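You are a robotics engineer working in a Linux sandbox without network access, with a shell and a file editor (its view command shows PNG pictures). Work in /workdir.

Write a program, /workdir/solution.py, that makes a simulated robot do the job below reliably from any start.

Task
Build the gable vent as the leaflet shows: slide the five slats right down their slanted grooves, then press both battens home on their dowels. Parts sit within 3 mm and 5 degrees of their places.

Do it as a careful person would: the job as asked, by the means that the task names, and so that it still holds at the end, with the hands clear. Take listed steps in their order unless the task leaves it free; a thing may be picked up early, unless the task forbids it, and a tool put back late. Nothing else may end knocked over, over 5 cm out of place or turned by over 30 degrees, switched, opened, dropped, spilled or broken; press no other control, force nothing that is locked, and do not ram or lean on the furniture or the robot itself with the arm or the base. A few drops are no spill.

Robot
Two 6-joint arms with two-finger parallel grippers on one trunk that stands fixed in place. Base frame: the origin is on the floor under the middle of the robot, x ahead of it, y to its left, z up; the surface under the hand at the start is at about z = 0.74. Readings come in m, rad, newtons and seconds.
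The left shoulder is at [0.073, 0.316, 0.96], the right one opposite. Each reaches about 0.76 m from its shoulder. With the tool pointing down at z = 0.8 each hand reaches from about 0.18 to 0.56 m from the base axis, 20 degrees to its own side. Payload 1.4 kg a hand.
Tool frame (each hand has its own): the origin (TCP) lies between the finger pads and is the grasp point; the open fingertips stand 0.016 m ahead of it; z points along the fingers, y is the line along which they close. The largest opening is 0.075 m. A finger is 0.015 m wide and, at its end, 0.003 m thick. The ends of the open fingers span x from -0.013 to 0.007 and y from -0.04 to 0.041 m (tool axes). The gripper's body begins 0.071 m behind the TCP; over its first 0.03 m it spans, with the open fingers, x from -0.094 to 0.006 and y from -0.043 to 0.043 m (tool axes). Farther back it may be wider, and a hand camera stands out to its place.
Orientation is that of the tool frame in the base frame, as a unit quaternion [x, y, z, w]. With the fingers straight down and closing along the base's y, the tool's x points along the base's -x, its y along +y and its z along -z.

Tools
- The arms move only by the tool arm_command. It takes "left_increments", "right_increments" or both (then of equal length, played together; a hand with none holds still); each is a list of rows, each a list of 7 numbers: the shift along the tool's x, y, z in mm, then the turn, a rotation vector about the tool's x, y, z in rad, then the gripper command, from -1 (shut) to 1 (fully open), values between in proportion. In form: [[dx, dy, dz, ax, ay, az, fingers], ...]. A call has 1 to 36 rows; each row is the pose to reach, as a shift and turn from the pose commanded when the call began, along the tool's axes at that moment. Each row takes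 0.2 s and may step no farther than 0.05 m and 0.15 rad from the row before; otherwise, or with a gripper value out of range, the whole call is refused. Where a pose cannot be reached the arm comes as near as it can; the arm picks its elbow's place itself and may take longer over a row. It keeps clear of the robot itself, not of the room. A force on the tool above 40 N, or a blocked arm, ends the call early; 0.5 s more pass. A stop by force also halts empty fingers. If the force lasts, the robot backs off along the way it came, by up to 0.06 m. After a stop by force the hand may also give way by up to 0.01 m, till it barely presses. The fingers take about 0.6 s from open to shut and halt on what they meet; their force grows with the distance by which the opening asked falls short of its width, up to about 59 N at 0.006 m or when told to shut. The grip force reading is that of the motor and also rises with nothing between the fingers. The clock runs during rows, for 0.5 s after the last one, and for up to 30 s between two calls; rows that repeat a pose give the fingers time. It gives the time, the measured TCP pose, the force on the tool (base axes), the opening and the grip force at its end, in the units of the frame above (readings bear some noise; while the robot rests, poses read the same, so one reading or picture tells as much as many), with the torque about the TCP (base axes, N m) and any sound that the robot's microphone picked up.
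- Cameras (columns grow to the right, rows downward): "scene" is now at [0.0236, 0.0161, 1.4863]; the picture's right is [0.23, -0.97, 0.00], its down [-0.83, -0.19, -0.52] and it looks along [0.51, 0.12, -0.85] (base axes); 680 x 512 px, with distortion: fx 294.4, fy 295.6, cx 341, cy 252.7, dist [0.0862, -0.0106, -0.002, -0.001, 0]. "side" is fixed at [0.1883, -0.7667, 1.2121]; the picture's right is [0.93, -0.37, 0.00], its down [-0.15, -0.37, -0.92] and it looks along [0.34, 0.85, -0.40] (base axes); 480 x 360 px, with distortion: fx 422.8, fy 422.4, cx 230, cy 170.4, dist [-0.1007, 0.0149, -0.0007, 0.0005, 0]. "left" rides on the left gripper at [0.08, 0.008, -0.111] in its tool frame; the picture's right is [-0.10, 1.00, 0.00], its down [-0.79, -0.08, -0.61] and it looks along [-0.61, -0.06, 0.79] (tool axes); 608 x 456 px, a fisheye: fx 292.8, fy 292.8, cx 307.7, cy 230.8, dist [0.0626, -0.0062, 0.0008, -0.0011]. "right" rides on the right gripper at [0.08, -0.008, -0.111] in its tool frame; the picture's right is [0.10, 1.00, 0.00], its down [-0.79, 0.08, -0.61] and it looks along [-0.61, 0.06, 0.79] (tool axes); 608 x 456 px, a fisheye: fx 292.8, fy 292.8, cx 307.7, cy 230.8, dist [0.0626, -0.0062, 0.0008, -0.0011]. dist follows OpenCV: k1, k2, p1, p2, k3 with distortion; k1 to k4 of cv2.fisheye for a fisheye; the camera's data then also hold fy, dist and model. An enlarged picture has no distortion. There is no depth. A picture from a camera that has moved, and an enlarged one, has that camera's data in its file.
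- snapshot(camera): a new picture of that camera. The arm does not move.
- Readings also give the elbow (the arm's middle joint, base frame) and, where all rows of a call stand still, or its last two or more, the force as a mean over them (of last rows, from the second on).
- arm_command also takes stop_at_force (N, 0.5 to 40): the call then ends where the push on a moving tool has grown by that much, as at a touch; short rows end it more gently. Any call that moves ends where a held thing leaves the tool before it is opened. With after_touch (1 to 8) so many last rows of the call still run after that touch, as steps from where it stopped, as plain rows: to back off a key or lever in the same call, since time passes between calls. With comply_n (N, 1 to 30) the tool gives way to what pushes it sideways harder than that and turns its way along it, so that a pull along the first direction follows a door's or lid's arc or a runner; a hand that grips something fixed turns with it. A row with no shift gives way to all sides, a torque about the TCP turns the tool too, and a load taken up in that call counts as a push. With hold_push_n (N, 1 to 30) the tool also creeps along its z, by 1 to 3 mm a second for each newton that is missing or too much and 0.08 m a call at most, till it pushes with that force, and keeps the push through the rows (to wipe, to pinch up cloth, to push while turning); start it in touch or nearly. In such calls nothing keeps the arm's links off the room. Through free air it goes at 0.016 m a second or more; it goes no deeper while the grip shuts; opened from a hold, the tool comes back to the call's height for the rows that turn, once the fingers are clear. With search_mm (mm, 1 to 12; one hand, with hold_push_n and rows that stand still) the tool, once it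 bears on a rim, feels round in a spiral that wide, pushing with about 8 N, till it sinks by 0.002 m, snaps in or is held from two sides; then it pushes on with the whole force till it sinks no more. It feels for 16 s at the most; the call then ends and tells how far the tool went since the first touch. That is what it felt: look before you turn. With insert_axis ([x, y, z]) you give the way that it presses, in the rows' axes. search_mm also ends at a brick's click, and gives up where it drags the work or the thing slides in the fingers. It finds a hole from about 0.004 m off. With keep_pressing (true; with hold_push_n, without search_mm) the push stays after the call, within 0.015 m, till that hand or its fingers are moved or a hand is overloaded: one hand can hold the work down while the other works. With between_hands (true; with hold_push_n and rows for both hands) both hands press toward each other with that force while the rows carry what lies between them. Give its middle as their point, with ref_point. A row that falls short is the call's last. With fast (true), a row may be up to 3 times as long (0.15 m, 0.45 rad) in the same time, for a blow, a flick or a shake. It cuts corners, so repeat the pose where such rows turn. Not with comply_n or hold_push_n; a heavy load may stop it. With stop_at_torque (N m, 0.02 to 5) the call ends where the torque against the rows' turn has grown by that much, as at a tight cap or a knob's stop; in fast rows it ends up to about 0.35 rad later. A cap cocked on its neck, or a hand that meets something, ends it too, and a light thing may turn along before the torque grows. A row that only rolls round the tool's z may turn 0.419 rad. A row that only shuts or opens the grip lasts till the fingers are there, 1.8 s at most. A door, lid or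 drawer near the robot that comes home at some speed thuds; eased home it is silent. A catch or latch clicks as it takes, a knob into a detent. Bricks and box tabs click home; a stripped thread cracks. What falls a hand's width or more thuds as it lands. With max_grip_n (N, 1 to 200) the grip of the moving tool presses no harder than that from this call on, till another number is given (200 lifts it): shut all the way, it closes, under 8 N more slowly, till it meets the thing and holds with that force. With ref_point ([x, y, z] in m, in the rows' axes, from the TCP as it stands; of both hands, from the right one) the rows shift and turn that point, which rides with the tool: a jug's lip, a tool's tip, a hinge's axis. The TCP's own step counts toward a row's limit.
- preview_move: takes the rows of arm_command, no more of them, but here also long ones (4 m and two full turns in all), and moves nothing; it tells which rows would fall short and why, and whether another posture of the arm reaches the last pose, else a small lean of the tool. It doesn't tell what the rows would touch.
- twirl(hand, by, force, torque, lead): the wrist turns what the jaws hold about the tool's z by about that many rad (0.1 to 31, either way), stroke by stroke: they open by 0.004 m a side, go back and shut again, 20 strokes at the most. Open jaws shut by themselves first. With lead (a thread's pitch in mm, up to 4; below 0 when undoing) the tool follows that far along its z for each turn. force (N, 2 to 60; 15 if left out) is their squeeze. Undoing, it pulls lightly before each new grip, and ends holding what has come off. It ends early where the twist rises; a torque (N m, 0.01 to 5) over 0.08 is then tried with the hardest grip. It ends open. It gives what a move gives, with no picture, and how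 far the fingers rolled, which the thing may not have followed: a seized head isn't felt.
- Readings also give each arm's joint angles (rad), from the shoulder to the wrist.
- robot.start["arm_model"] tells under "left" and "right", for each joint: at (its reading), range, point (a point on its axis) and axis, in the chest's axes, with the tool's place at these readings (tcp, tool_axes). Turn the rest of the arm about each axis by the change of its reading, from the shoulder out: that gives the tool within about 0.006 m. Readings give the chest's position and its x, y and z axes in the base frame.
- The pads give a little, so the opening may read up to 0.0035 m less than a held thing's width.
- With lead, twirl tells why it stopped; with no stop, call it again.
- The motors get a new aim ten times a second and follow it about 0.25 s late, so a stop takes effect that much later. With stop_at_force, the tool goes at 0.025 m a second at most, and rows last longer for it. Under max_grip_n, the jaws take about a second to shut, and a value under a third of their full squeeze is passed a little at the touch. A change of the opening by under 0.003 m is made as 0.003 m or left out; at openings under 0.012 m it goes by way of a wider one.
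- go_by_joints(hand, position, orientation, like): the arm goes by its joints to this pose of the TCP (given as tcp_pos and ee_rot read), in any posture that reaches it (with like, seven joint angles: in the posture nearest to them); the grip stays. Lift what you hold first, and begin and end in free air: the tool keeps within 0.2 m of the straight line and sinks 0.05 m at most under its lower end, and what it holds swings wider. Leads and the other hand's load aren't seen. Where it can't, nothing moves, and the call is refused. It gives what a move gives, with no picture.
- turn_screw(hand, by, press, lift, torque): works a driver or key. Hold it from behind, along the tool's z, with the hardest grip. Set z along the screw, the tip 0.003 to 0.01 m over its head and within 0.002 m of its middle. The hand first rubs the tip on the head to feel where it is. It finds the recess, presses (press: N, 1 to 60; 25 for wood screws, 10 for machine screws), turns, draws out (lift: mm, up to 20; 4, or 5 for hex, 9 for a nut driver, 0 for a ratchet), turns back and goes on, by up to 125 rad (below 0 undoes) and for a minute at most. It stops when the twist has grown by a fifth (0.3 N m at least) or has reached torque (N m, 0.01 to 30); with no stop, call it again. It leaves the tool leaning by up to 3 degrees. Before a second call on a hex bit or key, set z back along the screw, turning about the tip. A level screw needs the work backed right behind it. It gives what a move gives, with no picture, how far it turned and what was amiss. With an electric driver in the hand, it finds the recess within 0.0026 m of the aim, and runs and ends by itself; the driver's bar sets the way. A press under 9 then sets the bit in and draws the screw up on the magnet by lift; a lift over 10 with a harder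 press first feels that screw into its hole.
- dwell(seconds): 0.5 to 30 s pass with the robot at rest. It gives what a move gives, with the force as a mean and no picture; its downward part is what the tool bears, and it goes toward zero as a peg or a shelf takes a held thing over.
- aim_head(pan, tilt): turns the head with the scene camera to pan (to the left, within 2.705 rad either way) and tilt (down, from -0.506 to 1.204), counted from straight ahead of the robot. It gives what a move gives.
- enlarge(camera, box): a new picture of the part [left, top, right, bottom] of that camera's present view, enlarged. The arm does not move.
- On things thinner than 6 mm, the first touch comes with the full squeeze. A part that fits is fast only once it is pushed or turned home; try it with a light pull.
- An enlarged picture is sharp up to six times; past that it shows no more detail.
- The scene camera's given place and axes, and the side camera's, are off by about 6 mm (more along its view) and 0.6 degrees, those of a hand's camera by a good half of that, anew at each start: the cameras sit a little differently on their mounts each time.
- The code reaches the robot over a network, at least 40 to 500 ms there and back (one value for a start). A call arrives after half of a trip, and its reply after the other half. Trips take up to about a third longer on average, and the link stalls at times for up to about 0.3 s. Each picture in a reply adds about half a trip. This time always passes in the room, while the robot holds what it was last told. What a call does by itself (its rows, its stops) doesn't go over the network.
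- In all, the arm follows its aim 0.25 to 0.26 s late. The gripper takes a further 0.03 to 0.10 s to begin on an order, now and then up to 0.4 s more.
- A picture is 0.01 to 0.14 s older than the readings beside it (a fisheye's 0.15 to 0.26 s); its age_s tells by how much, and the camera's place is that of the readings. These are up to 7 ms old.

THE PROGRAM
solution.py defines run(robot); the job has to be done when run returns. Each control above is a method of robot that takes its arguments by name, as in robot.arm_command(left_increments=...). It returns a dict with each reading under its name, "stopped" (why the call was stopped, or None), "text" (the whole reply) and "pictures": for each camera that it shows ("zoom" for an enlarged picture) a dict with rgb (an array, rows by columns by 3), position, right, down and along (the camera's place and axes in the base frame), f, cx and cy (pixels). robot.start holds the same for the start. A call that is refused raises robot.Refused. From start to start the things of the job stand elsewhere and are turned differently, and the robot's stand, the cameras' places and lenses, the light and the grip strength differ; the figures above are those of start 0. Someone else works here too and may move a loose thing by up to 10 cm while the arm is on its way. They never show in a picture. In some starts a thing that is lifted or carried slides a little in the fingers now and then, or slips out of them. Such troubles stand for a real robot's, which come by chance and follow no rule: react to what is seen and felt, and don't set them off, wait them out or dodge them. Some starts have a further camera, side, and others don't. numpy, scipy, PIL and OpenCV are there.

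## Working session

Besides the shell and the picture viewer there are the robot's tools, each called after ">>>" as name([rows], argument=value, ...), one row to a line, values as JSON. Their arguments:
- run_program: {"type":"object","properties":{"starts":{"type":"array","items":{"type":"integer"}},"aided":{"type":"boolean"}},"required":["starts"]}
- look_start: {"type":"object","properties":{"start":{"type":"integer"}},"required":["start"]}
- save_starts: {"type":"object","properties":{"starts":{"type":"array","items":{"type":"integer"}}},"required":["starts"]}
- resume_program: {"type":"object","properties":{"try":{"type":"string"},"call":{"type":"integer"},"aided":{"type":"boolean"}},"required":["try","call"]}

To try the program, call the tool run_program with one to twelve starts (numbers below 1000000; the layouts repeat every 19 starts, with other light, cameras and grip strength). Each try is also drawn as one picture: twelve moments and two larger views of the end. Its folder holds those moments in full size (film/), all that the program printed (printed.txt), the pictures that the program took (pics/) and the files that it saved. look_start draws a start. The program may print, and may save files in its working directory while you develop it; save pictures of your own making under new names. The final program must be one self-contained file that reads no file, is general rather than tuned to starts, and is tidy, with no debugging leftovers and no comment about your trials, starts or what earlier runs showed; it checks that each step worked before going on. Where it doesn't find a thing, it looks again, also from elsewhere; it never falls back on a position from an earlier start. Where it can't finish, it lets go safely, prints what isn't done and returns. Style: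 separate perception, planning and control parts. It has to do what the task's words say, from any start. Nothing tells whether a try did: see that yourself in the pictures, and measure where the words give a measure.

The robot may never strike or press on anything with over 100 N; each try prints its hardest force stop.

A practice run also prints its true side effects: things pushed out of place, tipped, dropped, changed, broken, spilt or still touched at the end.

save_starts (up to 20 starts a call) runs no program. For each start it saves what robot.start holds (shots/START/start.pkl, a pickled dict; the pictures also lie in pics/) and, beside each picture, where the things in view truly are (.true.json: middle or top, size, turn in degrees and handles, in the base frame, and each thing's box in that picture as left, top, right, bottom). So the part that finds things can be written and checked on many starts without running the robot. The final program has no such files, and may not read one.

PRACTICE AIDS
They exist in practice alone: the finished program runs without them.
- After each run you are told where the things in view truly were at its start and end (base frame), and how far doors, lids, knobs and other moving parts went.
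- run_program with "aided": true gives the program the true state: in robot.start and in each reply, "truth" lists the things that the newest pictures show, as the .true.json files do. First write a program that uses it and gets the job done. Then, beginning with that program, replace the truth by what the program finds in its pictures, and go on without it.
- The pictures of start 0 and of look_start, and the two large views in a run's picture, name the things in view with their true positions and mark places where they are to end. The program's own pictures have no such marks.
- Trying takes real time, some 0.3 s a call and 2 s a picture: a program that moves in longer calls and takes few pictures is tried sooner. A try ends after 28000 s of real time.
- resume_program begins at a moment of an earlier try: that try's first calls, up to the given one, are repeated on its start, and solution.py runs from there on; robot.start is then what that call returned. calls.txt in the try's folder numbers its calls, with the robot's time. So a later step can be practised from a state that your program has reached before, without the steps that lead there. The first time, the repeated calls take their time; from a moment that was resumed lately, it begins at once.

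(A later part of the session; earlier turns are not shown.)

View /workdir/v/a.png

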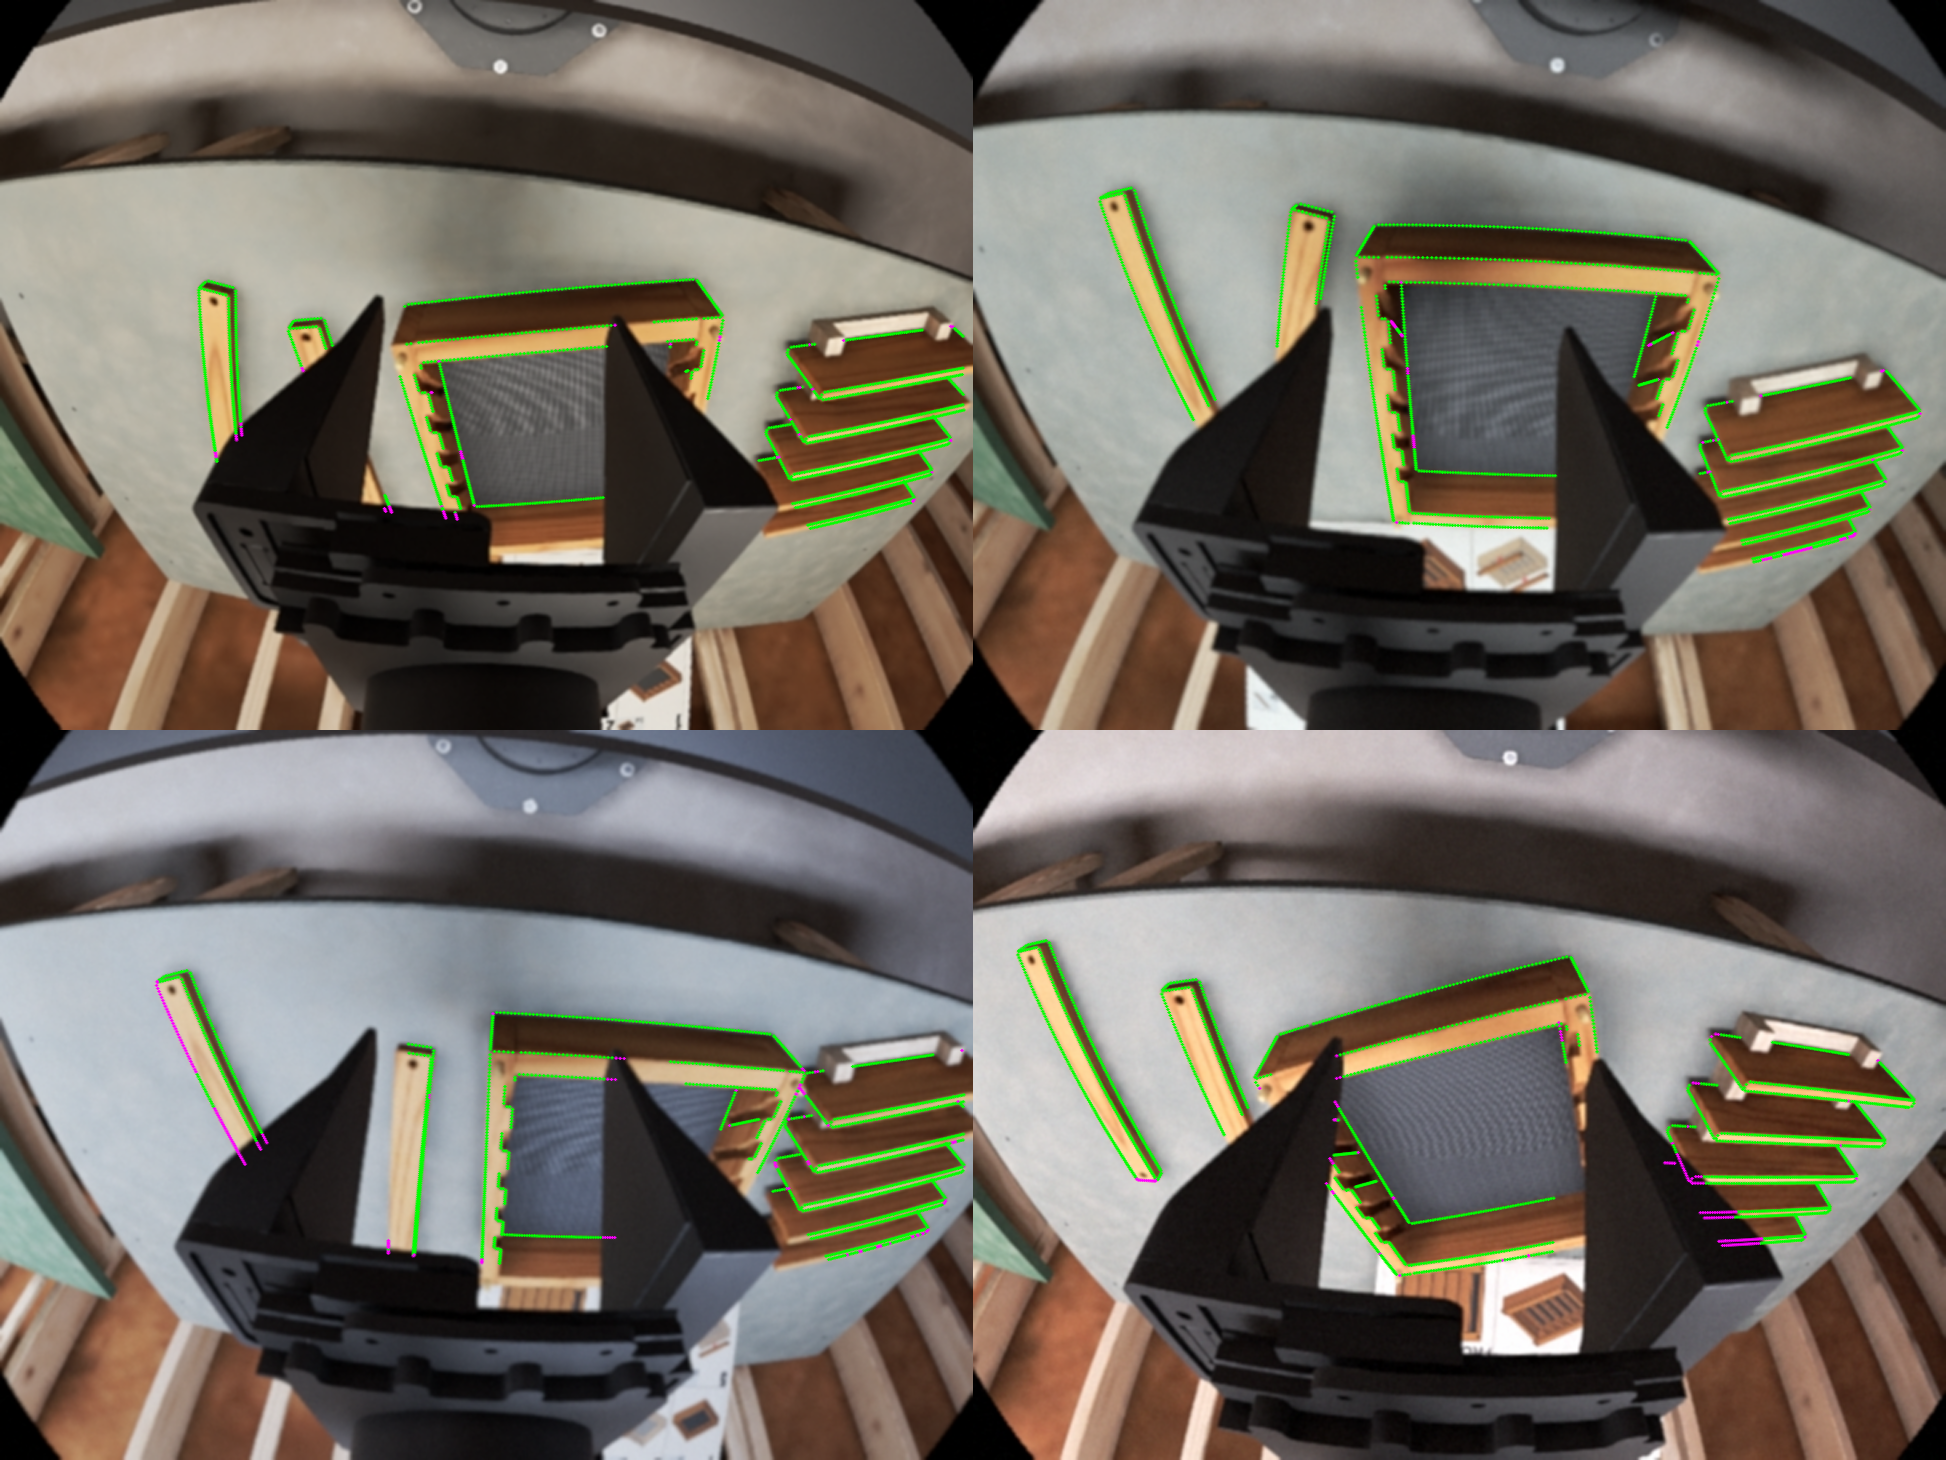

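```bash
cd /workdir; ls; cat dev.py; wc -l src/*; cat src/a_geom.py src/b_parts.py
```

```text
dev.py
lib.py
meas.py
mos.py
pics
reach.py
runs
shots
solution.py
src
start0
t1.py
v
import os,json,pickle,glob,time
os.environ['OMP_NUM_THREADS']='1';os.environ['OPENBLAS_NUM_THREADS']='1'
_src=''.join(open(f).read() for f in sorted(glob.glob('/workdir/src/[a-z]_*.py')))
open('/workdir/lib.py','w').write(_src)
from lib import *
np.set_printoptions(precision=2,suppress=True,linewidth=200)
def truth(s):
    T={}
    for f in glob.glob(f'shots/{s}/pics/*.true.json'):
        for t in json.load(open(f))['things']: T[(t['name'],tuple(t['centre']))]=t
    return [t for k,t in sorted(T.items())]
def tp(t): return flat(*t['centre'],t['yaw']*DEG)
def load(f):
    d=json.load(open(f[:-4]+'.json'));d['rgb']=cv2.imread(f)[...,::-1];return d
def draw(scene,pic,S=2,bodies=None):
    im=cv2.resize(np.clip(pic.rgb[...,::-1],0,255).astype('u1'),None,fx=S,fy=S,interpolation=cv2.INTER_CUBIC)
    for o in scene.outlines(bodies,[pic]):
        o.measure(2)
        for p,a in zip(o.pixels,o.agreement()):
            cv2.circle(im,tuple((((p+.5)*S-.5)*16).astype(int)),int(10*S),(0,255,0) if a>.5 else (255,0,255),-1,cv2.LINE_AA,4)
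    return im
def tile(ims,cols,out='v/a.png'):
    H=max(i.shape[0] for i in ims);W=max(i.shape[1] for i in ims);rows=(len(ims)+cols-1)//cols
    M=np.zeros((rows*H,cols*W,3),np.uint8)
    for k,i in enumerate(ims): M[(k//cols)*H:(k//cols)*H+i.shape[0],(k%cols)*W:(k%cols)*W+i.shape[1]]=i
    cv2.imwrite(out,M)
def mmdeg(v): return np.r_[v[:3]*1000,v[3:]/DEG]
def rpose(r,s): return pose(Rotation.from_quat(r[s+'_ee_rot']).as_matrix(),r[s+'_tcp_pos'])
   78 src/a_geom.py
  167 src/b_parts.py
  285 src/c_vision.py
   42 src/d_kin.py
   37 src/exp1.py
   53 src/exp2.py
   18 src/exp3.py
   30 src/exp4.py
   45 src/exp_common.py
   42 src/kin.py
  797 total
"""Builds the gable vent: five slats into their slanted grooves, two battens onto their dowels."""
import itertools

import cv2
import numpy as np
from scipy.spatial import ConvexHull
from scipy.spatial.transform import Rotation

# =============================================================================
# Geometry helpers. A pose is a 4 x 4 matrix; lengths are metres.
# =============================================================================

MM = 1e-3
DEG = np.pi / 180


def pose(rotation=None, position=(0, 0, 0)):
    result = np.eye(4)
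    if rotation is not None:
        result[:3, :3] = rotation
    result[:3, 3] = position
    return result


def shift(x=0.0, y=0.0, z=0.0):
    return pose(None, (x, y, z))


def turn(axis, angle):
    c, s = np.cos(angle), np.sin(angle)
    i, j = {'x': (1, 2), 'y': (2, 0), 'z': (0, 1)}[axis]
    result = np.eye(4)
    result[i, i], result[i, j], result[j, i], result[j, j] = c, -s, s, c
    return result


def flat(x, y, z, yaw):
    return shift(x, y, z) @ turn('z', yaw)


def inverse(t):
    return pose(t[:3, :3].T, -t[:3, :3].T @ t[:3, 3])


def apply(t, points):
    return np.asarray(points) @ t[:3, :3].T + t[:3, 3]


def from_vector(v):
    """Pose from [shift, rotation vector]."""
    return pose(cv2.Rodrigues(np.array(v[3:], float))[0], v[:3])


def to_vector(t):
    return np.r_[t[:3, 3], Rotation.from_matrix(t[:3, :3]).as_rotvec()]


def blend(a, b, share):
    return a @ from_vector(to_vector(inverse(a) @ b) * share)


def apart(a, b):
    """Distance and angle between two poses."""
    v = to_vector(inverse(a) @ b)
    return np.linalg.norm(v[:3]), np.linalg.norm(v[3:])


def yaw_of(t):
    return np.arctan2(t[1, 0], t[0, 0])


def wrap(angle, period=2 * np.pi):
    return (angle + period / 2) % period - period / 2


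def unit(v):
    return v / np.maximum(np.linalg.norm(v, axis=-1, keepdims=True), 1e-12)


# =============================================================================
# The kit's parts and the robot's own shape
# =============================================================================

BENCH_Z = 0.74
# Frame axes: origin in the middle of its top, x along the slats, grooves falling toward +y.
FRAME_SIZE = np.array([254.0, 305.0, 63.5]) * MM
FRAME_TOP = BENCH_Z + FRAME_SIZE[2]
WALL = 19 * MM
GROOVE_DEPTH, GROOVE_PITCH, GROOVES = 7 * MM, 46 * MM, 5
DOWEL_X, DOWEL_Y, DOWEL_HEIGHT = 120 * MM, 141.7 * MM, 14.5 * MM
SLAT_SIZE = np.array([228.0, 9.5, 70.0]) * MM
BATTEN_SIZE = np.array([32.0, 305.0, 16.0]) * MM
RACK_PITCH, RACK_SLAT_Z, RACK_SLOT_DEPTH = 55 * MM, BENCH_Z + 47 * MM, 22 * MM
AXES = np.eye(3)


def slat_seat(groove):
    """A seated slat in the frame's axes: its z points up the groove."""
    return shift(0, -83.3 * MM + groove * GROOVE_PITCH, -29.6 * MM) @ turn('x', 45 * DEG)


def batten_seat(stile):
    return shift(stile * DOWEL_X, 0, BATTEN_SIZE[2] / 2)


def rack_slot(slot):
    return shift(y=(slot - 2) * RACK_PITCH)


def box_corners(low, high):
    return np.array(list(itertools.product(*zip(low, high))))


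class Solid:
    """A convex piece of matter, for tests of sight lines and of clearance."""

    def __init__(self, corners):
        self.corners = np.asarray(corners, float)
        planes = np.unique(np.round(ConvexHull(self.corners).equations, 6), axis=0)
        self.normals, self.offsets = planes[:, :3], planes[:, 3]

    def distance(self, points):
        """Never more than the true distance; below 0 inside."""
        return (points @ self.normals.T + self.offsets).max(-1)

    def hides(self, eye, points, margin):
        """Whether the solid, grown by margin, stands between the eye and each point."""
        start = self.normals @ eye + self.offsets - margin
        if start.max() < 0:
            return np.zeros(len(points), bool)
        slope = (points - eye) @ self.normals.T
        slope[np.abs(slope) < 1e-12] = 1e-12
        crossing = -start / slope
        enters = np.where(slope < 0, crossing, 0).max(1)
        leaves = np.where(slope > 0, crossing, 1).min(1)
        return np.maximum(enters, 0) < np.minimum(leaves, 1)


class Shape:
    """Points along a part's edges, each with the two faces that meet there, and the part's solids."""

    SPACING = 3 * MM

    def __init__(self):
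        self.solids = []
        self.edges = 0
        self.samples = np.zeros((0, 15))

    def add_edge(self, a, b, face1, face2, bevel=0.0, trust=1.0):
        a, b = np.array(a, float), np.array(b, float)
        length = np.linalg.norm(b - a)
        count = max(2, int(length / self.SPACING) - 1)
        end = min(3 * MM / length, 0.35)
        points = a + np.linspace(end, 1 - end, count)[:, None] * (b - a)
        common = np.r_[(b - a) / length, unit(np.array(face1, float)), unit(np.array(face2, float)),
                       bevel, trust, self.edges]
        self.samples = np.vstack([self.samples, np.c_[points, np.tile(common, (count, 1))]])
        self.edges += 1

    def add_box(self, size, bevel):
        half = np.asarray(size) / 2
        for along in range(3):
            i, j = (along + 1) % 3, (along + 2) % 3
            for si, sj in itertools.product((-1, 1), repeat=2):
                middle = si * half[i] * AXES[i] + sj * half[j] * AXES[j]
                self.add_edge(middle - half[along] * AXES[along], middle + half[along] * AXES[along],
                              si * AXES[i], sj * AXES[j], bevel)
        self.solids.append(Solid(box_corners(-half, half)))
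        return self

    def joined(self, other, place):
        """This shape with another one fixed to it."""
        result, extra = Shape(), other.samples.copy()
        extra[:, :3] = apply(place, extra[:, :3])
        extra[:, 3:12] = (extra[:, 3:12].reshape(-1, 3) @ place[:3, :3].T).reshape(-1, 9)
        extra[:, 14] += self.edges
        result.samples, result.edges = np.vstack([self.samples, extra]), self.edges + other.edges
        result.solids = self.solids + [Solid(apply(place, solid.corners)) for solid in other.solids]
        return result


def frame_shape():
    shape = Shape()
    (wide, long, _), high = FRAME_SIZE / 2, FRAME_SIZE[2]
    inner, rail, back, mesh = wide - WALL, long - WALL, wide - WALL + GROOVE_DEPTH, -59.6 * MM
    x, y, z = AXES
    for s in (-1, 1):
        shape.add_edge((s * wide, -long, 0), (s * wide, long, 0), z, s * x)
        shape.add_edge((s * wide, -long, -high), (s * wide, long, -high), s * x, -z, trust=0.4)
        shape.add_edge((s * inner, -rail, mesh), (s * inner, rail, mesh), -s * x, -z, trust=0.4)
        shape.add_edge((-inner, s * long, 0), (inner, s * long, 0), z, s * y, 1 * MM)
        shape.add_edge((-inner, s * rail, 0), (inner, s * rail, 0), z, -s * y, 1 * MM)
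        shape.add_edge((-wide, s * long, -high), (wide, s * long, -high), s * y, -z, trust=0.4)
        shape.add_edge((-inner, s * rail, mesh), (inner, s * rail, mesh), -s * y, -z, trust=0.4)
        for t in (-1, 1):
            shape.add_edge((s * wide, t * long, 0), (s * wide, t * long, -high), s * x, t * y)
            shape.add_edge((s * inner, t * long, 0), (s * wide, t * long, 0), z, t * y)
        land = -rail
        for groove in range(GROOVES):
            near, lip = np.array([-125.6, -104.0]) * MM + groove * GROOVE_PITCH
            shape.add_edge((s * inner, land, 0), (s * inner, near, 0), z, -s * x, 1 * MM)
            shape.add_edge((s * back, near, 0), (s * back, lip, 0), z, -s * x)
            shape.add_edge((s * inner, lip, 0), (s * back, lip, 0), z, -y - z)
            shape.add_edge((s * inner, lip + 5.5 * MM, -7 * MM), (s * inner, lip + 48 * MM, -49.5 * MM),
                           -s * x, -y - z, trust=0.4)
            land = lip
        shape.add_edge((s * inner, land, 0), (s * inner, rail, 0), z, -s * x, 1 * MM)
        shape.solids.append(Solid(box_corners((s * inner, -long, -high), (s * wide, long, 0))))
        shape.solids.append(Solid(box_corners((-inner, s * rail, -high), (inner, s * long, 0))))
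    return shape


def rack_shape():
    """The pale rack only hides things; it is found by the slats that stand in it."""
    shape, foot = Shape(), BENCH_Z - RACK_SLAT_Z
    for s in (-1, 1):
        shape.solids.append(Solid(box_corners((s * 64 * MM, -135 * MM, foot), (s * 85 * MM, 135 * MM, foot + 34 * MM))))
    return shape


FRAME = frame_shape()
SLAT = Shape().add_box(SLAT_SIZE, 1.2 * MM)
BATTEN = Shape().add_box(BATTEN_SIZE, 1.2 * MM)
RACK = rack_shape()


def loaded_rack(slots):
    shape = RACK
    for slot in slots:
        shape = shape.joined(SLAT, rack_slot(slot))
    return shape


def gripper_solids(opening):
    """Fingers, body, wrist and camera in the tool's axes."""
    solids = [Solid(box_corners((-95, -45, -112), (8, 45, -71)) * MM),
              Solid(box_corners((-78, -34, -200), (-10, 34, -112)) * MM),
              Solid(box_corners((-10, -20, -165), (100, 20, -113)) * MM)]
    for s in (-1, 1):
        sections = ((16, -13, 3), (-20, -36, 8), (-71, -94, 22))
        for pair in (sections[:2], sections[1:]):
            solids.append(Solid([(x * MM, s * (opening / 2 + y * MM), z * MM) for z, heel, thick in pair
                                 for x in (heel, 7) for y in (0, thick)]))
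    return solids
```

```bash
cd /workdir; cat src/c_vision.py src/d_kin.py; cat src/exp_common.py; cat t1.py
```

```text
# =============================================================================
# Perception: fitting the parts' edges to pictures
# =============================================================================

class Estimate:
    """A pose with its uncertainty: spreads of shift and turn along its own axes, 0 where it is known."""

    def __init__(self, place, spread=(0,) * 6):
        self.prior, self.pose = place.copy(), place.copy()
        self.spread = np.array(spread, float)
        self.free = np.flatnonzero(self.spread)

    def deviation(self):
        return to_vector(inverse(self.prior) @ self.pose)[self.free] / self.spread[self.free]

    def nudge(self, steps):
        vector = np.zeros(6)
        vector[self.free] = steps * self.spread[self.free]
        self.pose = self.pose @ from_vector(vector)

    def motion(self, points):
        """How points that ride on this pose move for one spread of each free direction: N x 3 x free."""
        axes = self.pose[:3, :3].T
        arms = points - self.pose[:3, 3]
        columns = [np.broadcast_to(axes[i], points.shape) if i < 3 else np.cross(axes[i - 3], arms) for i in self.free]
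        return np.stack(columns, -1) * self.spread[self.free]


def spreads(distance, angle):
    return (distance,) * 3 + (angle,) * 3


def on_bench(distance, angle):
    return distance, distance, 0, 0, 0, angle


class Body(Estimate):
    def __init__(self, shape, place, spread=(0,) * 6):
        super().__init__(place, spread)
        self.shape = shape


def smoothstep(value, low, high):
    return np.clip((value - low) / (high - low), 0, 1)


class Picture:
    """One picture with its lens. `screens` are (pose, solid) pairs of the robot that may block the view."""

    DIRECTIONS = 16

    def __init__(self, data, screens=()):
        self.reported = pose(Rotation.from_matrix(np.c_[data['right'], data['down'], data['along']]).as_matrix(),
                             data['position'])
        self.camera = Estimate(self.reported)
        self.screens = list(screens)
        self.focal = np.array([data['f'], data.get('fy', data['f'])])
        self.centre = np.array([data['cx'], data['cy']])
        self.model, self.dist = data.get('model'), data.get('dist')
        self.rgb = cv2.GaussianBlur(np.asarray(data['rgb'], np.float32), (0, 0), 0.6)
        self.size = np.array(self.rgb.shape[1::-1])
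        self.planes = np.dstack([self.rgb, self._woodiness()])
        self._maps = {}

    def _woodiness(self):
        red, blue = self.rgb[..., 0], self.rgb[..., 2]
        warmth = (red - blue) / (red + blue + 12)
        lit = warmth[(red + blue > 120) & (red < 250)]
        neutral = np.clip(np.percentile(lit, 15), -0.2, 0.2) if lit.size > 500 else 0.0
        return np.maximum(smoothstep(warmth - neutral, 0.10, 0.26), smoothstep(red, 246, 253))

    def project(self, points):
        """Pixels of points given in the camera's axes."""
        x, y, z = np.moveaxis(points, -1, 0)
        if self.model == 'fisheye':
            radius = np.maximum(np.hypot(x, y), 1e-9)
            angle = np.minimum(np.arctan2(radius, z), 1.5)
            scale = angle * np.polyval([*self.dist[3::-1], 1], angle ** 2) / radius
            return np.stack([x * scale, y * scale], -1) * self.focal + self.centre
        x, y = x / np.maximum(z, 1e-3), y / np.maximum(z, 1e-3)
        if self.model is not None:
            k1, k2, p1, p2, k3 = self.dist
            r2 = np.minimum(x * x + y * y, 4.0)
            scale = 1 + r2 * (k1 + r2 * (k2 + r2 * k3))
            x, y = (x * scale + 2 * p1 * x * y + p2 * (r2 + 2 * x * x),
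                    y * scale + p1 * (r2 + 2 * y * y) + 2 * p2 * x * y)
        return np.stack([x, y], -1) * self.focal + self.centre

    def pixels(self, points):
        return self.project(apply(inverse(self.camera.pose), points))

    def shows(self, pixels, border=5):
        inside = np.all((pixels > border) & (pixels < self.size - 1 - border), -1)
        if self.model == 'fisheye':
            inside &= np.linalg.norm(pixels - self.centre, axis=-1) < 1.1 * self.focal[0]
        return inside

    def sample(self, pixels):
        pixels = pixels.astype(np.float32)
        return cv2.remap(self.planes, pixels[..., 0], pixels[..., 1], cv2.INTER_LINEAR, borderMode=cv2.BORDER_REPLICATE)

    def edge_maps(self, blur):
        """For each direction, how well a wooden edge that faces that way is seen within about `blur` pixels."""
        if 0 not in self._maps:
            small = cv2.resize(self.planes, None, fx=0.5, fy=0.5, interpolation=cv2.INTER_AREA)
            maps = []
            for angle in np.arange(self.DIRECTIONS) * 2 * np.pi / self.DIRECTIONS:
                def moved(image, across, along=0.0):
                    offset = np.array([[np.cos(angle), -np.sin(angle)], [np.sin(angle), np.cos(angle)]]) @ (across, along)
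                    return cv2.warpAffine(image, np.c_[np.eye(2), -offset], small.shape[1::-1],
                                          borderMode=cv2.BORDER_REPLICATE)
                inner, outer = moved(small, -1), moved(small, 1)
                strength = edge_strength(inner, outer, inner, outer)
                maps.append(np.minimum(np.minimum(moved(strength, 0, -2), moved(strength, 0, 2)), strength))
            self._maps[0] = np.array(maps)
        if blur not in self._maps:
            reach = 2 * int(blur / 4) + 1
            disc = cv2.getStructuringElement(cv2.MORPH_ELLIPSE, (reach, reach))
            self._maps[blur] = np.array([cv2.GaussianBlur(cv2.dilate(m, disc), (0, 0), blur / 3) for m in self._maps[0]])
        return self._maps[blur]


def edge_strength(inner, outer, further_in, further_out):
    """0 to 1: a step in colour with wood on its inner side and something else, or darker wood, outside."""
    step = outer[..., :3] - inner[..., :3]
    contrast = np.sqrt((step ** 2).sum(-1)) / ((inner[..., 0] + outer[..., 0]) / 2 + 50)
    toward_brighter_wood = further_out[..., 3] * (step[..., 0] > 0)
    return contrast ** 2 / (contrast ** 2 + 0.16 ** 2) * (0.1 + 0.9 * further_in[..., 3]) * (1 - 0.45 * toward_brighter_wood)


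class Outline:
    """The edges of one body that one picture should show."""

    def __init__(self, picture, body, bodies):
        self.picture, self.body = picture, body
        eye = picture.camera.pose[:3, 3]
        samples = body.shape.samples
        points = apply(body.pose, samples[:, :3])
        tangent, face1, face2 = (samples[:, i:i + 3] @ body.pose[:3, :3].T for i in (3, 6, 9))
        sight = unit(points - eye)
        facing1, facing2 = -(face1 * sight).sum(1), -(face2 * sight).sum(1)
        crease = (facing1 > 0.04) & (facing2 > 0.04)
        lighter = np.maximum(face1[:, 2], 0) - np.maximum(face2[:, 2], 0)
        keep = np.where(crease, np.abs(lighter) > 0.4, np.maximum(facing1, facing2) > 0.04)
        # On a bevel the edge is seen at the outer border of a silhouette and near the dark border of a crease.
        on_face2 = np.where(crease, np.where(lighter > 0, 0.75, 0.25), (facing1 > facing2) == (facing1 + facing2 > 0))
        on_face2 = on_face2[:, None]
        points = points - samples[:, 12:13] * (on_face2 * face1 + (1 - on_face2) * face2)
        outward = np.where(crease[:, None], (face2 - face1) * np.sign(lighter)[:, None], face1 + face2)
        pixels = picture.pixels(points)
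        keep &= picture.shows(pixels) & ((points - eye) @ picture.camera.pose[:3, 2] > 0.02)
        keep &= np.abs((tangent * sight).sum(1)) < 0.97
        index = np.flatnonzero(keep)
        for place, solid, margin in ([(b.pose, s, -1.5 * MM if b is body else -0.3 * MM) for b in bodies for s in b.shape.solids]
                                     + [(p, s, 2 * MM) for p, s in picture.screens]):
            back = inverse(place)
            index = index[~solid.hides(apply(back, eye), apply(back, points[index]), margin)]
        self.points, self.pixels = points[index], pixels[index]
        self.trust, self.edge = samples[index, 13], samples[index, 14].astype(int)
        self.lens = np.stack([picture.pixels(self.points + 0.1 * MM * axis) - self.pixels for axis in AXES], -1) / (0.1 * MM)
        self.along = unit(np.einsum('nij,nj->ni', self.lens, tangent[index]))
        self.across = self.along[:, ::-1] * (1, -1)
        self.across *= np.where(np.einsum('ni,nij,nj->n', self.across, self.lens, outward[index]) < 0, -1, 1)[:, None]

    def flow(self, estimate):
        """Pixels moved for one spread of each free direction of an estimate: N x 2 x free."""
        sign = 1 if estimate is self.body else -1 if estimate is self.picture.camera else 0
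        return sign * self.lens @ estimate.motion(self.points)

    def measure(self, reach):
        """Finds the nearest good edge across each point: sets its `offset` in pixels and its `strength`."""
        steps = np.arange(-2 * reach - 5, 2 * reach + 6) / 2
        line = self.pixels[:, None] + steps[None, :, None] * self.across[:, None]
        profile = sum(self.picture.sample(line + side * self.along[:, None]) for side in (-1.5, 0, 1.5)) / 3
        strength = edge_strength(profile[:, 2:-6], profile[:, 6:-2], profile[:, :-8], profile[:, 8:])
        slope = np.linalg.norm(profile[:, 6:-2, :3] - profile[:, 2:-6, :3], axis=-1)
        before, at, after = slope[:, :-2], slope[:, 1:-1], slope[:, 2:]
        steps, strength = steps[5:-5], strength[:, 1:-1] * ((at >= before) & (at > after))
        best = np.argmax(strength * np.sqrt(at) * np.exp(-0.5 * (steps / (0.7 * reach)) ** 2), 1)
        pick = np.arange(len(best)), best
        curve = np.minimum(before[pick] - 2 * at[pick] + after[pick], -1e-6)
        self.offset = steps[best] + np.clip(0.25 * (before[pick] - after[pick]) / curve, -0.25, 0.25)
        self.strength = strength[pick]
        return self

    def agreement(self):
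        return smoothstep(self.strength, 0.08, 0.4) * np.exp(-0.5 * (self.offset / 1.2) ** 2)


class Scene:
    """Pictures and bodies whose poses are estimated together."""

    def __init__(self, pictures, bodies):
        self.pictures, self.bodies = list(pictures), list(bodies)

    def outlines(self, bodies=None, pictures=None):
        found = [Outline(picture, body, self.bodies) for picture in pictures or self.pictures
                 for body in bodies or self.bodies if len(body.shape.samples)]
        return [outline for outline in found if len(outline.points)]

    def support(self, bodies=None, pictures=None):
        """The share of the expected edges that the pictures bear out, and the number of points expected."""
        outlines = [outline.measure(2) for outline in self.outlines(bodies, pictures)]
        expected = sum(outline.trust.sum() for outline in outlines)
        return sum(outline.trust @ outline.agreement() for outline in outlines) / max(expected, 1), expected

    def refine(self, estimates=None, bodies=None, pictures=None, reaches=(5, 4, 3, 2, 2)):
        """Robust least squares on the distances between expected and seen edges."""
        if estimates is None:
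            estimates = self.bodies + list({id(p.camera): p.camera for p in self.pictures}.values())
        estimates = [estimate for estimate in estimates if len(estimate.free)]
        bounds = np.cumsum([0] + [len(estimate.free) for estimate in estimates])
        for reach in reaches:
            outlines = [outline.measure(reach) for outline in self.outlines(bodies, pictures)]
            if not outlines or not estimates:
                return
            slopes = np.vstack([np.hstack([np.einsum('ni,nij->nj', o.across, o.flow(e)) for e in estimates])
                                for o in outlines])
            offsets = np.concatenate([o.offset for o in outlines])
            # Points of one edge share their errors, so a long edge counts for less than its length.
            weights = np.concatenate([o.strength * o.trust / np.sqrt(np.bincount(o.edge)[o.edge]) for o in outlines]) * 4
            deviation = np.concatenate([estimate.deviation() for estimate in estimates])
            step = np.zeros(bounds[-1])
            for scale in (0.6 * reach, 0.4 * reach, 0.3 * reach):
                weighted = slopes.T * (weights / (1 + ((offsets - slopes @ step) / scale) ** 2))
                information = weighted @ slopes + np.eye(len(step))
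                step = np.linalg.solve(information, weighted @ offsets - deviation)
            covariance = np.linalg.inv(information)
            for estimate, low, high in zip(estimates, bounds, bounds[1:]):
                estimate.nudge(step[low:high])
                estimate.doubt = np.zeros(6)
                estimate.doubt[estimate.free] = np.sqrt(np.diag(covariance))[low:high] * estimate.spread[estimate.free]

    def search(self, estimate, bodies=None, pictures=None, seed=0):
        """Seeks one estimate within its whole spread with a swarm of guesses, then refines the best of them."""
        random = np.random.default_rng(seed)
        outlines = self.outlines(bodies, pictures)
        if not outlines:
            return
        thin = max(1, sum(len(o.points) for o in outlines) // 250)
        pieces = []
        for o in outlines:
            direction = np.arctan2(o.across[::thin, 1], o.across[::thin, 0]) / (2 * np.pi) * Picture.DIRECTIONS
            pieces.append((o.picture, o.pixels[::thin], o.flow(estimate)[::thin], o.trust[::thin],
                           np.round(direction).astype(int) % Picture.DIRECTIONS))
        total = sum(piece[3].sum() for piece in pieces)
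        deviation = estimate.deviation()

        def merit(guesses, blur):
            result = -0.003 * ((guesses + deviation) ** 2).sum(1)
            for picture, pixels, flow, trust, direction in pieces:
                maps = picture.edge_maps(blur)
                moved = (pixels.ravel() + guesses @ flow.reshape(-1, flow.shape[2]).T).reshape(len(guesses), -1, 2)
                cells = np.clip((moved / 2 + 0.25).astype(int), 0, np.array(maps.shape[:0:-1]) - 1)
                result = result + maps[direction, cells[..., 1], cells[..., 0]] @ trust / total
            return result

        flows = np.vstack([piece[2].reshape(-1, len(deviation)) for piece in pieces])
        metric = 2 * flows.T @ flows / len(flows)
        guesses = np.vstack([np.zeros(len(deviation)), random.normal(size=(3000, len(deviation))) * 1.2 - deviation])
        for blur, kept in ((12, 80), (12, 60), (6, 50), (6, 40), (6, 30), (3, 20), (3, 12), (3, 4)):
            ranked = guesses[np.argsort(-merit(guesses, blur))[:400]]
            leaders = distinct(ranked, metric, blur / 2 if kept > 4 else 3, kept)
            scatter = np.linalg.cholesky(np.linalg.inv(metric / (blur / 3) ** 2 + 2 * np.eye(len(metric))))
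            offspring = np.repeat(leaders, 1600 // len(leaders), 0)
            guesses = np.vstack([leaders, offspring + random.normal(size=offspring.shape) @ scatter.T])
        start, results = estimate.pose, []
        for leader in leaders:
            estimate.pose = start
            estimate.nudge(leader)
            self.refine([estimate], bodies, pictures, reaches=(6, 4, 2))
            results.append((self.support(bodies, pictures)[0] - 0.003 * (estimate.deviation() ** 2).sum(), estimate.pose))
        estimate.pose = max(results, key=lambda result: result[0])[1]


def distinct(ranked, metric, distance, count):
    """The first `count` of the ranked vectors that lie at least `distance` apart."""
    kept = []
    while len(ranked) and len(kept) < count:
        kept.append(ranked[0])
        gaps = ranked - ranked[0]
        ranked = ranked[np.einsum('ni,ij,nj->n', gaps, metric, gaps) > distance ** 2]
    return np.array(kept)


class ArmModel:
    """Closed-form kinematics of one arm: base yaw, three pitch joints, wrist yaw and roll."""

    SHOULDER_OFFSET, UPPER, FORE = 0.02, 0.264, (0.245, 0.06)
    WRIST, TOOL, CRANK = 0.074, 0.1663, 0.044

    def __init__(self, side, start):
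        data = start['arm_model'][side]
        self.sign = 1.0 if side == 'right' else -1.0
        self.base = np.array(start['chest position']) + [*data['point'][0][:2], 0.0]
        self.limits = np.delete(np.array(data['range']), 2, axis=0)

    def links(self, q):
        """Poses of the shoulder, elbow, wrist pitch joint, wrist yaw joint and tool."""
        shoulder = shift(*self.base) @ turn('z', self.sign * q[0]) @ shift(self.SHOULDER_OFFSET) @ turn('y', q[1])
        elbow = shoulder @ shift(z=self.UPPER) @ turn('y', q[2] - np.pi / 2)
        wrist = elbow @ shift(self.FORE[0], 0, self.FORE[1]) @ turn('y', q[3] - np.pi / 2)
        hand = wrist @ shift(z=-self.WRIST) @ turn('x', -self.sign * (q[4] - np.pi / 2))
        tool = hand @ turn('z', -self.sign * q[5]) @ turn('y', np.pi) @ shift(self.CRANK, 0, self.TOOL)
        return shoulder, elbow, wrist, hand, tool

    def solve(self, tool):
        """Joint angles for a tool pose, and the least room left to a limit (rad; below 0 if out of reach)."""
        hand = apply(tool, (-self.CRANK, 0, -self.TOOL)) - self.base
        heading = np.arctan2(hand[1], hand[0])
        local = turn('z', -heading)[:3, :3] @ tool[:3, :3]
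        pitch = np.arctan2(-local[0, 2], -local[2, 2])
        swing = np.arcsin(np.clip(local[1, 2], -1, 1))
        rest = (turn('y', pitch) @ turn('x', swing))[:3, :3].T @ local
        roll = np.arctan2(-rest[0, 1], rest[1, 1])
        out = np.hypot(hand[0], hand[1]) - self.SHOULDER_OFFSET + self.WRIST * np.sin(pitch)
        up = hand[2] + self.WRIST * np.cos(pitch)
        fore, span = np.hypot(*self.FORE), np.hypot(out, up)
        bend = np.arccos(np.clip((span ** 2 - self.UPPER ** 2 - fore ** 2) / (2 * self.UPPER * fore), -1, 1))
        lean = np.arctan2(out, up) - np.arctan2(fore * np.sin(bend), self.UPPER + fore * np.cos(bend))
        elbow = bend + np.arctan2(self.FORE[1], self.FORE[0])
        q = np.array([self.sign * heading, lean, elbow, wrap(pitch + np.pi - lean - elbow),
                      np.pi / 2 - self.sign * swing, -self.sign * roll])
        stretch = (self.UPPER + fore - span) * 10
        return q, min(np.min(q - self.limits[:, 0]), np.min(self.limits[:, 1] - q), stretch)

import pickle,builtins
_f=open('out.txt','w')
def print(*a): builtins.print(*a,file=_f,flush=True)
np.set_printoptions(precision=3,suppress=True,linewidth=200)
def rpose(r,s): return pose(Rotation.from_quat(r[s+'_ee_rot']).as_matrix(),r[s+'_tcp_pos'])
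class X:
    def __init__(s,robot):
        s.robot=robot;s.r=robot.start;s.grip={'left':1,'right':1};s.A={k:ArmModel(k,robot.start) for k in s.grip};s.log=[]
    def at(s,h): return rpose(s.r,h)
    def rows(s,h,rows,**k):
        s.r=s.robot.arm_command(**{h+'_increments':[[float(a) for a in r] for r in rows]},**k);r=s.r
        print('  t',r['time_s'],'F',r[h+'_ft_force'],'M',r[h+'_moment'],'gap',r[h+'_finger_gap'],r[h+'_grip_force'],r['stopped'],[l for l in r['text'].split('\n') if not l.startswith(('left','right','chest','head','time'))])
        return r
    def move(s,h,T,step=.03,astep=.1,grip=None,**k):
        if grip is not None:s.grip[h]=grip
        v=to_vector(inverse(s.at(h))@T);n=int(max(1,np.ceil(np.linalg.norm(v[:3])/step),np.ceil(np.linalg.norm(v[3:])/astep)));n=min(n,36)
        r=s.rows(h,[[*(v[:3]*1000*i/n),*(v[3:]*i/n),s.grip[h]] for i in range(1,n+1)],**k)
        e=to_vector(inverse(T)@s.at(h));print('  asked',v[:3]*1000,v[3:]/DEG,'err',e[:3]*1000,e[3:]/DEG)
    def joints(s,h,T):
        q,m=s.A[h].solve(T)
        s.r=s.robot.go_by_joints(hand=h,position=T[:3,3].tolist(),orientation=Rotation.from_matrix(T[:3,:3]).as_quat().tolist(),like=np.insert(q,2,0).tolist())
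        e=to_vector(inverse(T)@s.at(h));print('joints',h,q,m,'t',s.r['time_s'],'err',e[:3]*1000,e[3:]/DEG)
    def fingers(s,h,g,**k):
        s.grip[h]=g;s.rows(h,[[0,0,0,0,0,0,g]]*2,**k)
    def snap(s,c):
        r=s.robot.snapshot(camera=c);s.log.append((s.r if 'pictures' not in s.r else {k:v for k,v in s.r.items() if k!='pictures'},c,r));return r
    def zoom(s,c,box):
        r=s.robot.enlarge(camera=c,box=[int(b) for b in box]);s.log.append(({k:v for k,v in s.r.items() if k!='pictures'},c,r));return r
    def zoomat(s,p,Xw,w):
        d=np.array(Xw)-p['position'];x,y,z=d@p['right'],d@p['down'],d@p['along'];a,b=x/z,y/z
        k=p['dist']; r2=a*a+b*b; sc=1+k[0]*r2+k[1]*r2*r2
        u=np.array([p['f']*a*sc+p['cx'],p['fy']*b*sc+p['cy']])
        return s.zoom('scene',[u[0]-w,u[1]-w*.75,u[0]+w,u[1]+w*.75])
    def save(s): pickle.dump(s.log,open('log.pkl','wb'))
def tp(t): return flat(*t['centre'],t['yaw']*DEG)
def show(r,names=('slat','frame')):
    for t in r.get('truth',[]):
        if any(n in t['name'] for n in names): print('    ',t['name'],t['centre'],t['yaw'],t['tilt'],t['foot_top_z'])
def slat_home(k):
    # centre of the seated slat in frame coordinates (origin: middle of the top)
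    return shift(0,(-83.1+46*k)*MM,-29.6*MM)@turn('x',45*DEG)

def things(x,name,c='side'):
    r=x.snap(c);return [t for t in r['truth'] if t['name']==name]
def near(ts,p): return min(ts,key=lambda t:np.linalg.norm(np.array(t['centre'])-p))
from dev import *
ims=[]
for s in range(0,59):
    d=pickle.load(open(f'shots/{s}/start.pkl','rb'));T=truth(s)
    F=tp([t for t in T if t['name']=='vent frame'][0]);F[2,3]=FRAME_TOP
    K=tp([t for t in T if t['name']=='slat rack'][0]);K[2,3]=RACK_SLAT_Z
    bodies=[Body(FRAME,F,on_bench(.0004,.3*DEG)),Body(loaded_rack(range(5)),K,on_bench(.0004,.3*DEG))]+[Body(BATTEN,tp(t),on_bench(.0004,.3*DEG)) for t in T if 'batten' in t['name']]
    t0=time.time()
    tool=rpose(d,'right')
    p=Picture(d['pictures']['right'],[(tool,x) for x in gripper_solids(.075)]);p.camera=Estimate(p.reported,spreads(.008,2.5*DEG))
    sc=Scene([p],bodies);sc.search(p.camera);sc.refine()
    true=p.camera.pose@inverse(p.reported)@tool
    print(s,'%.1f'%(time.time()-t0),np.array(sc.support()),mmdeg(to_vector(inverse(tool)@true)),mmdeg(p.camera.doubt))
    if s in(0,1,14,47): ims.append(draw(sc,p,1.6))
tile(ims,2)
```

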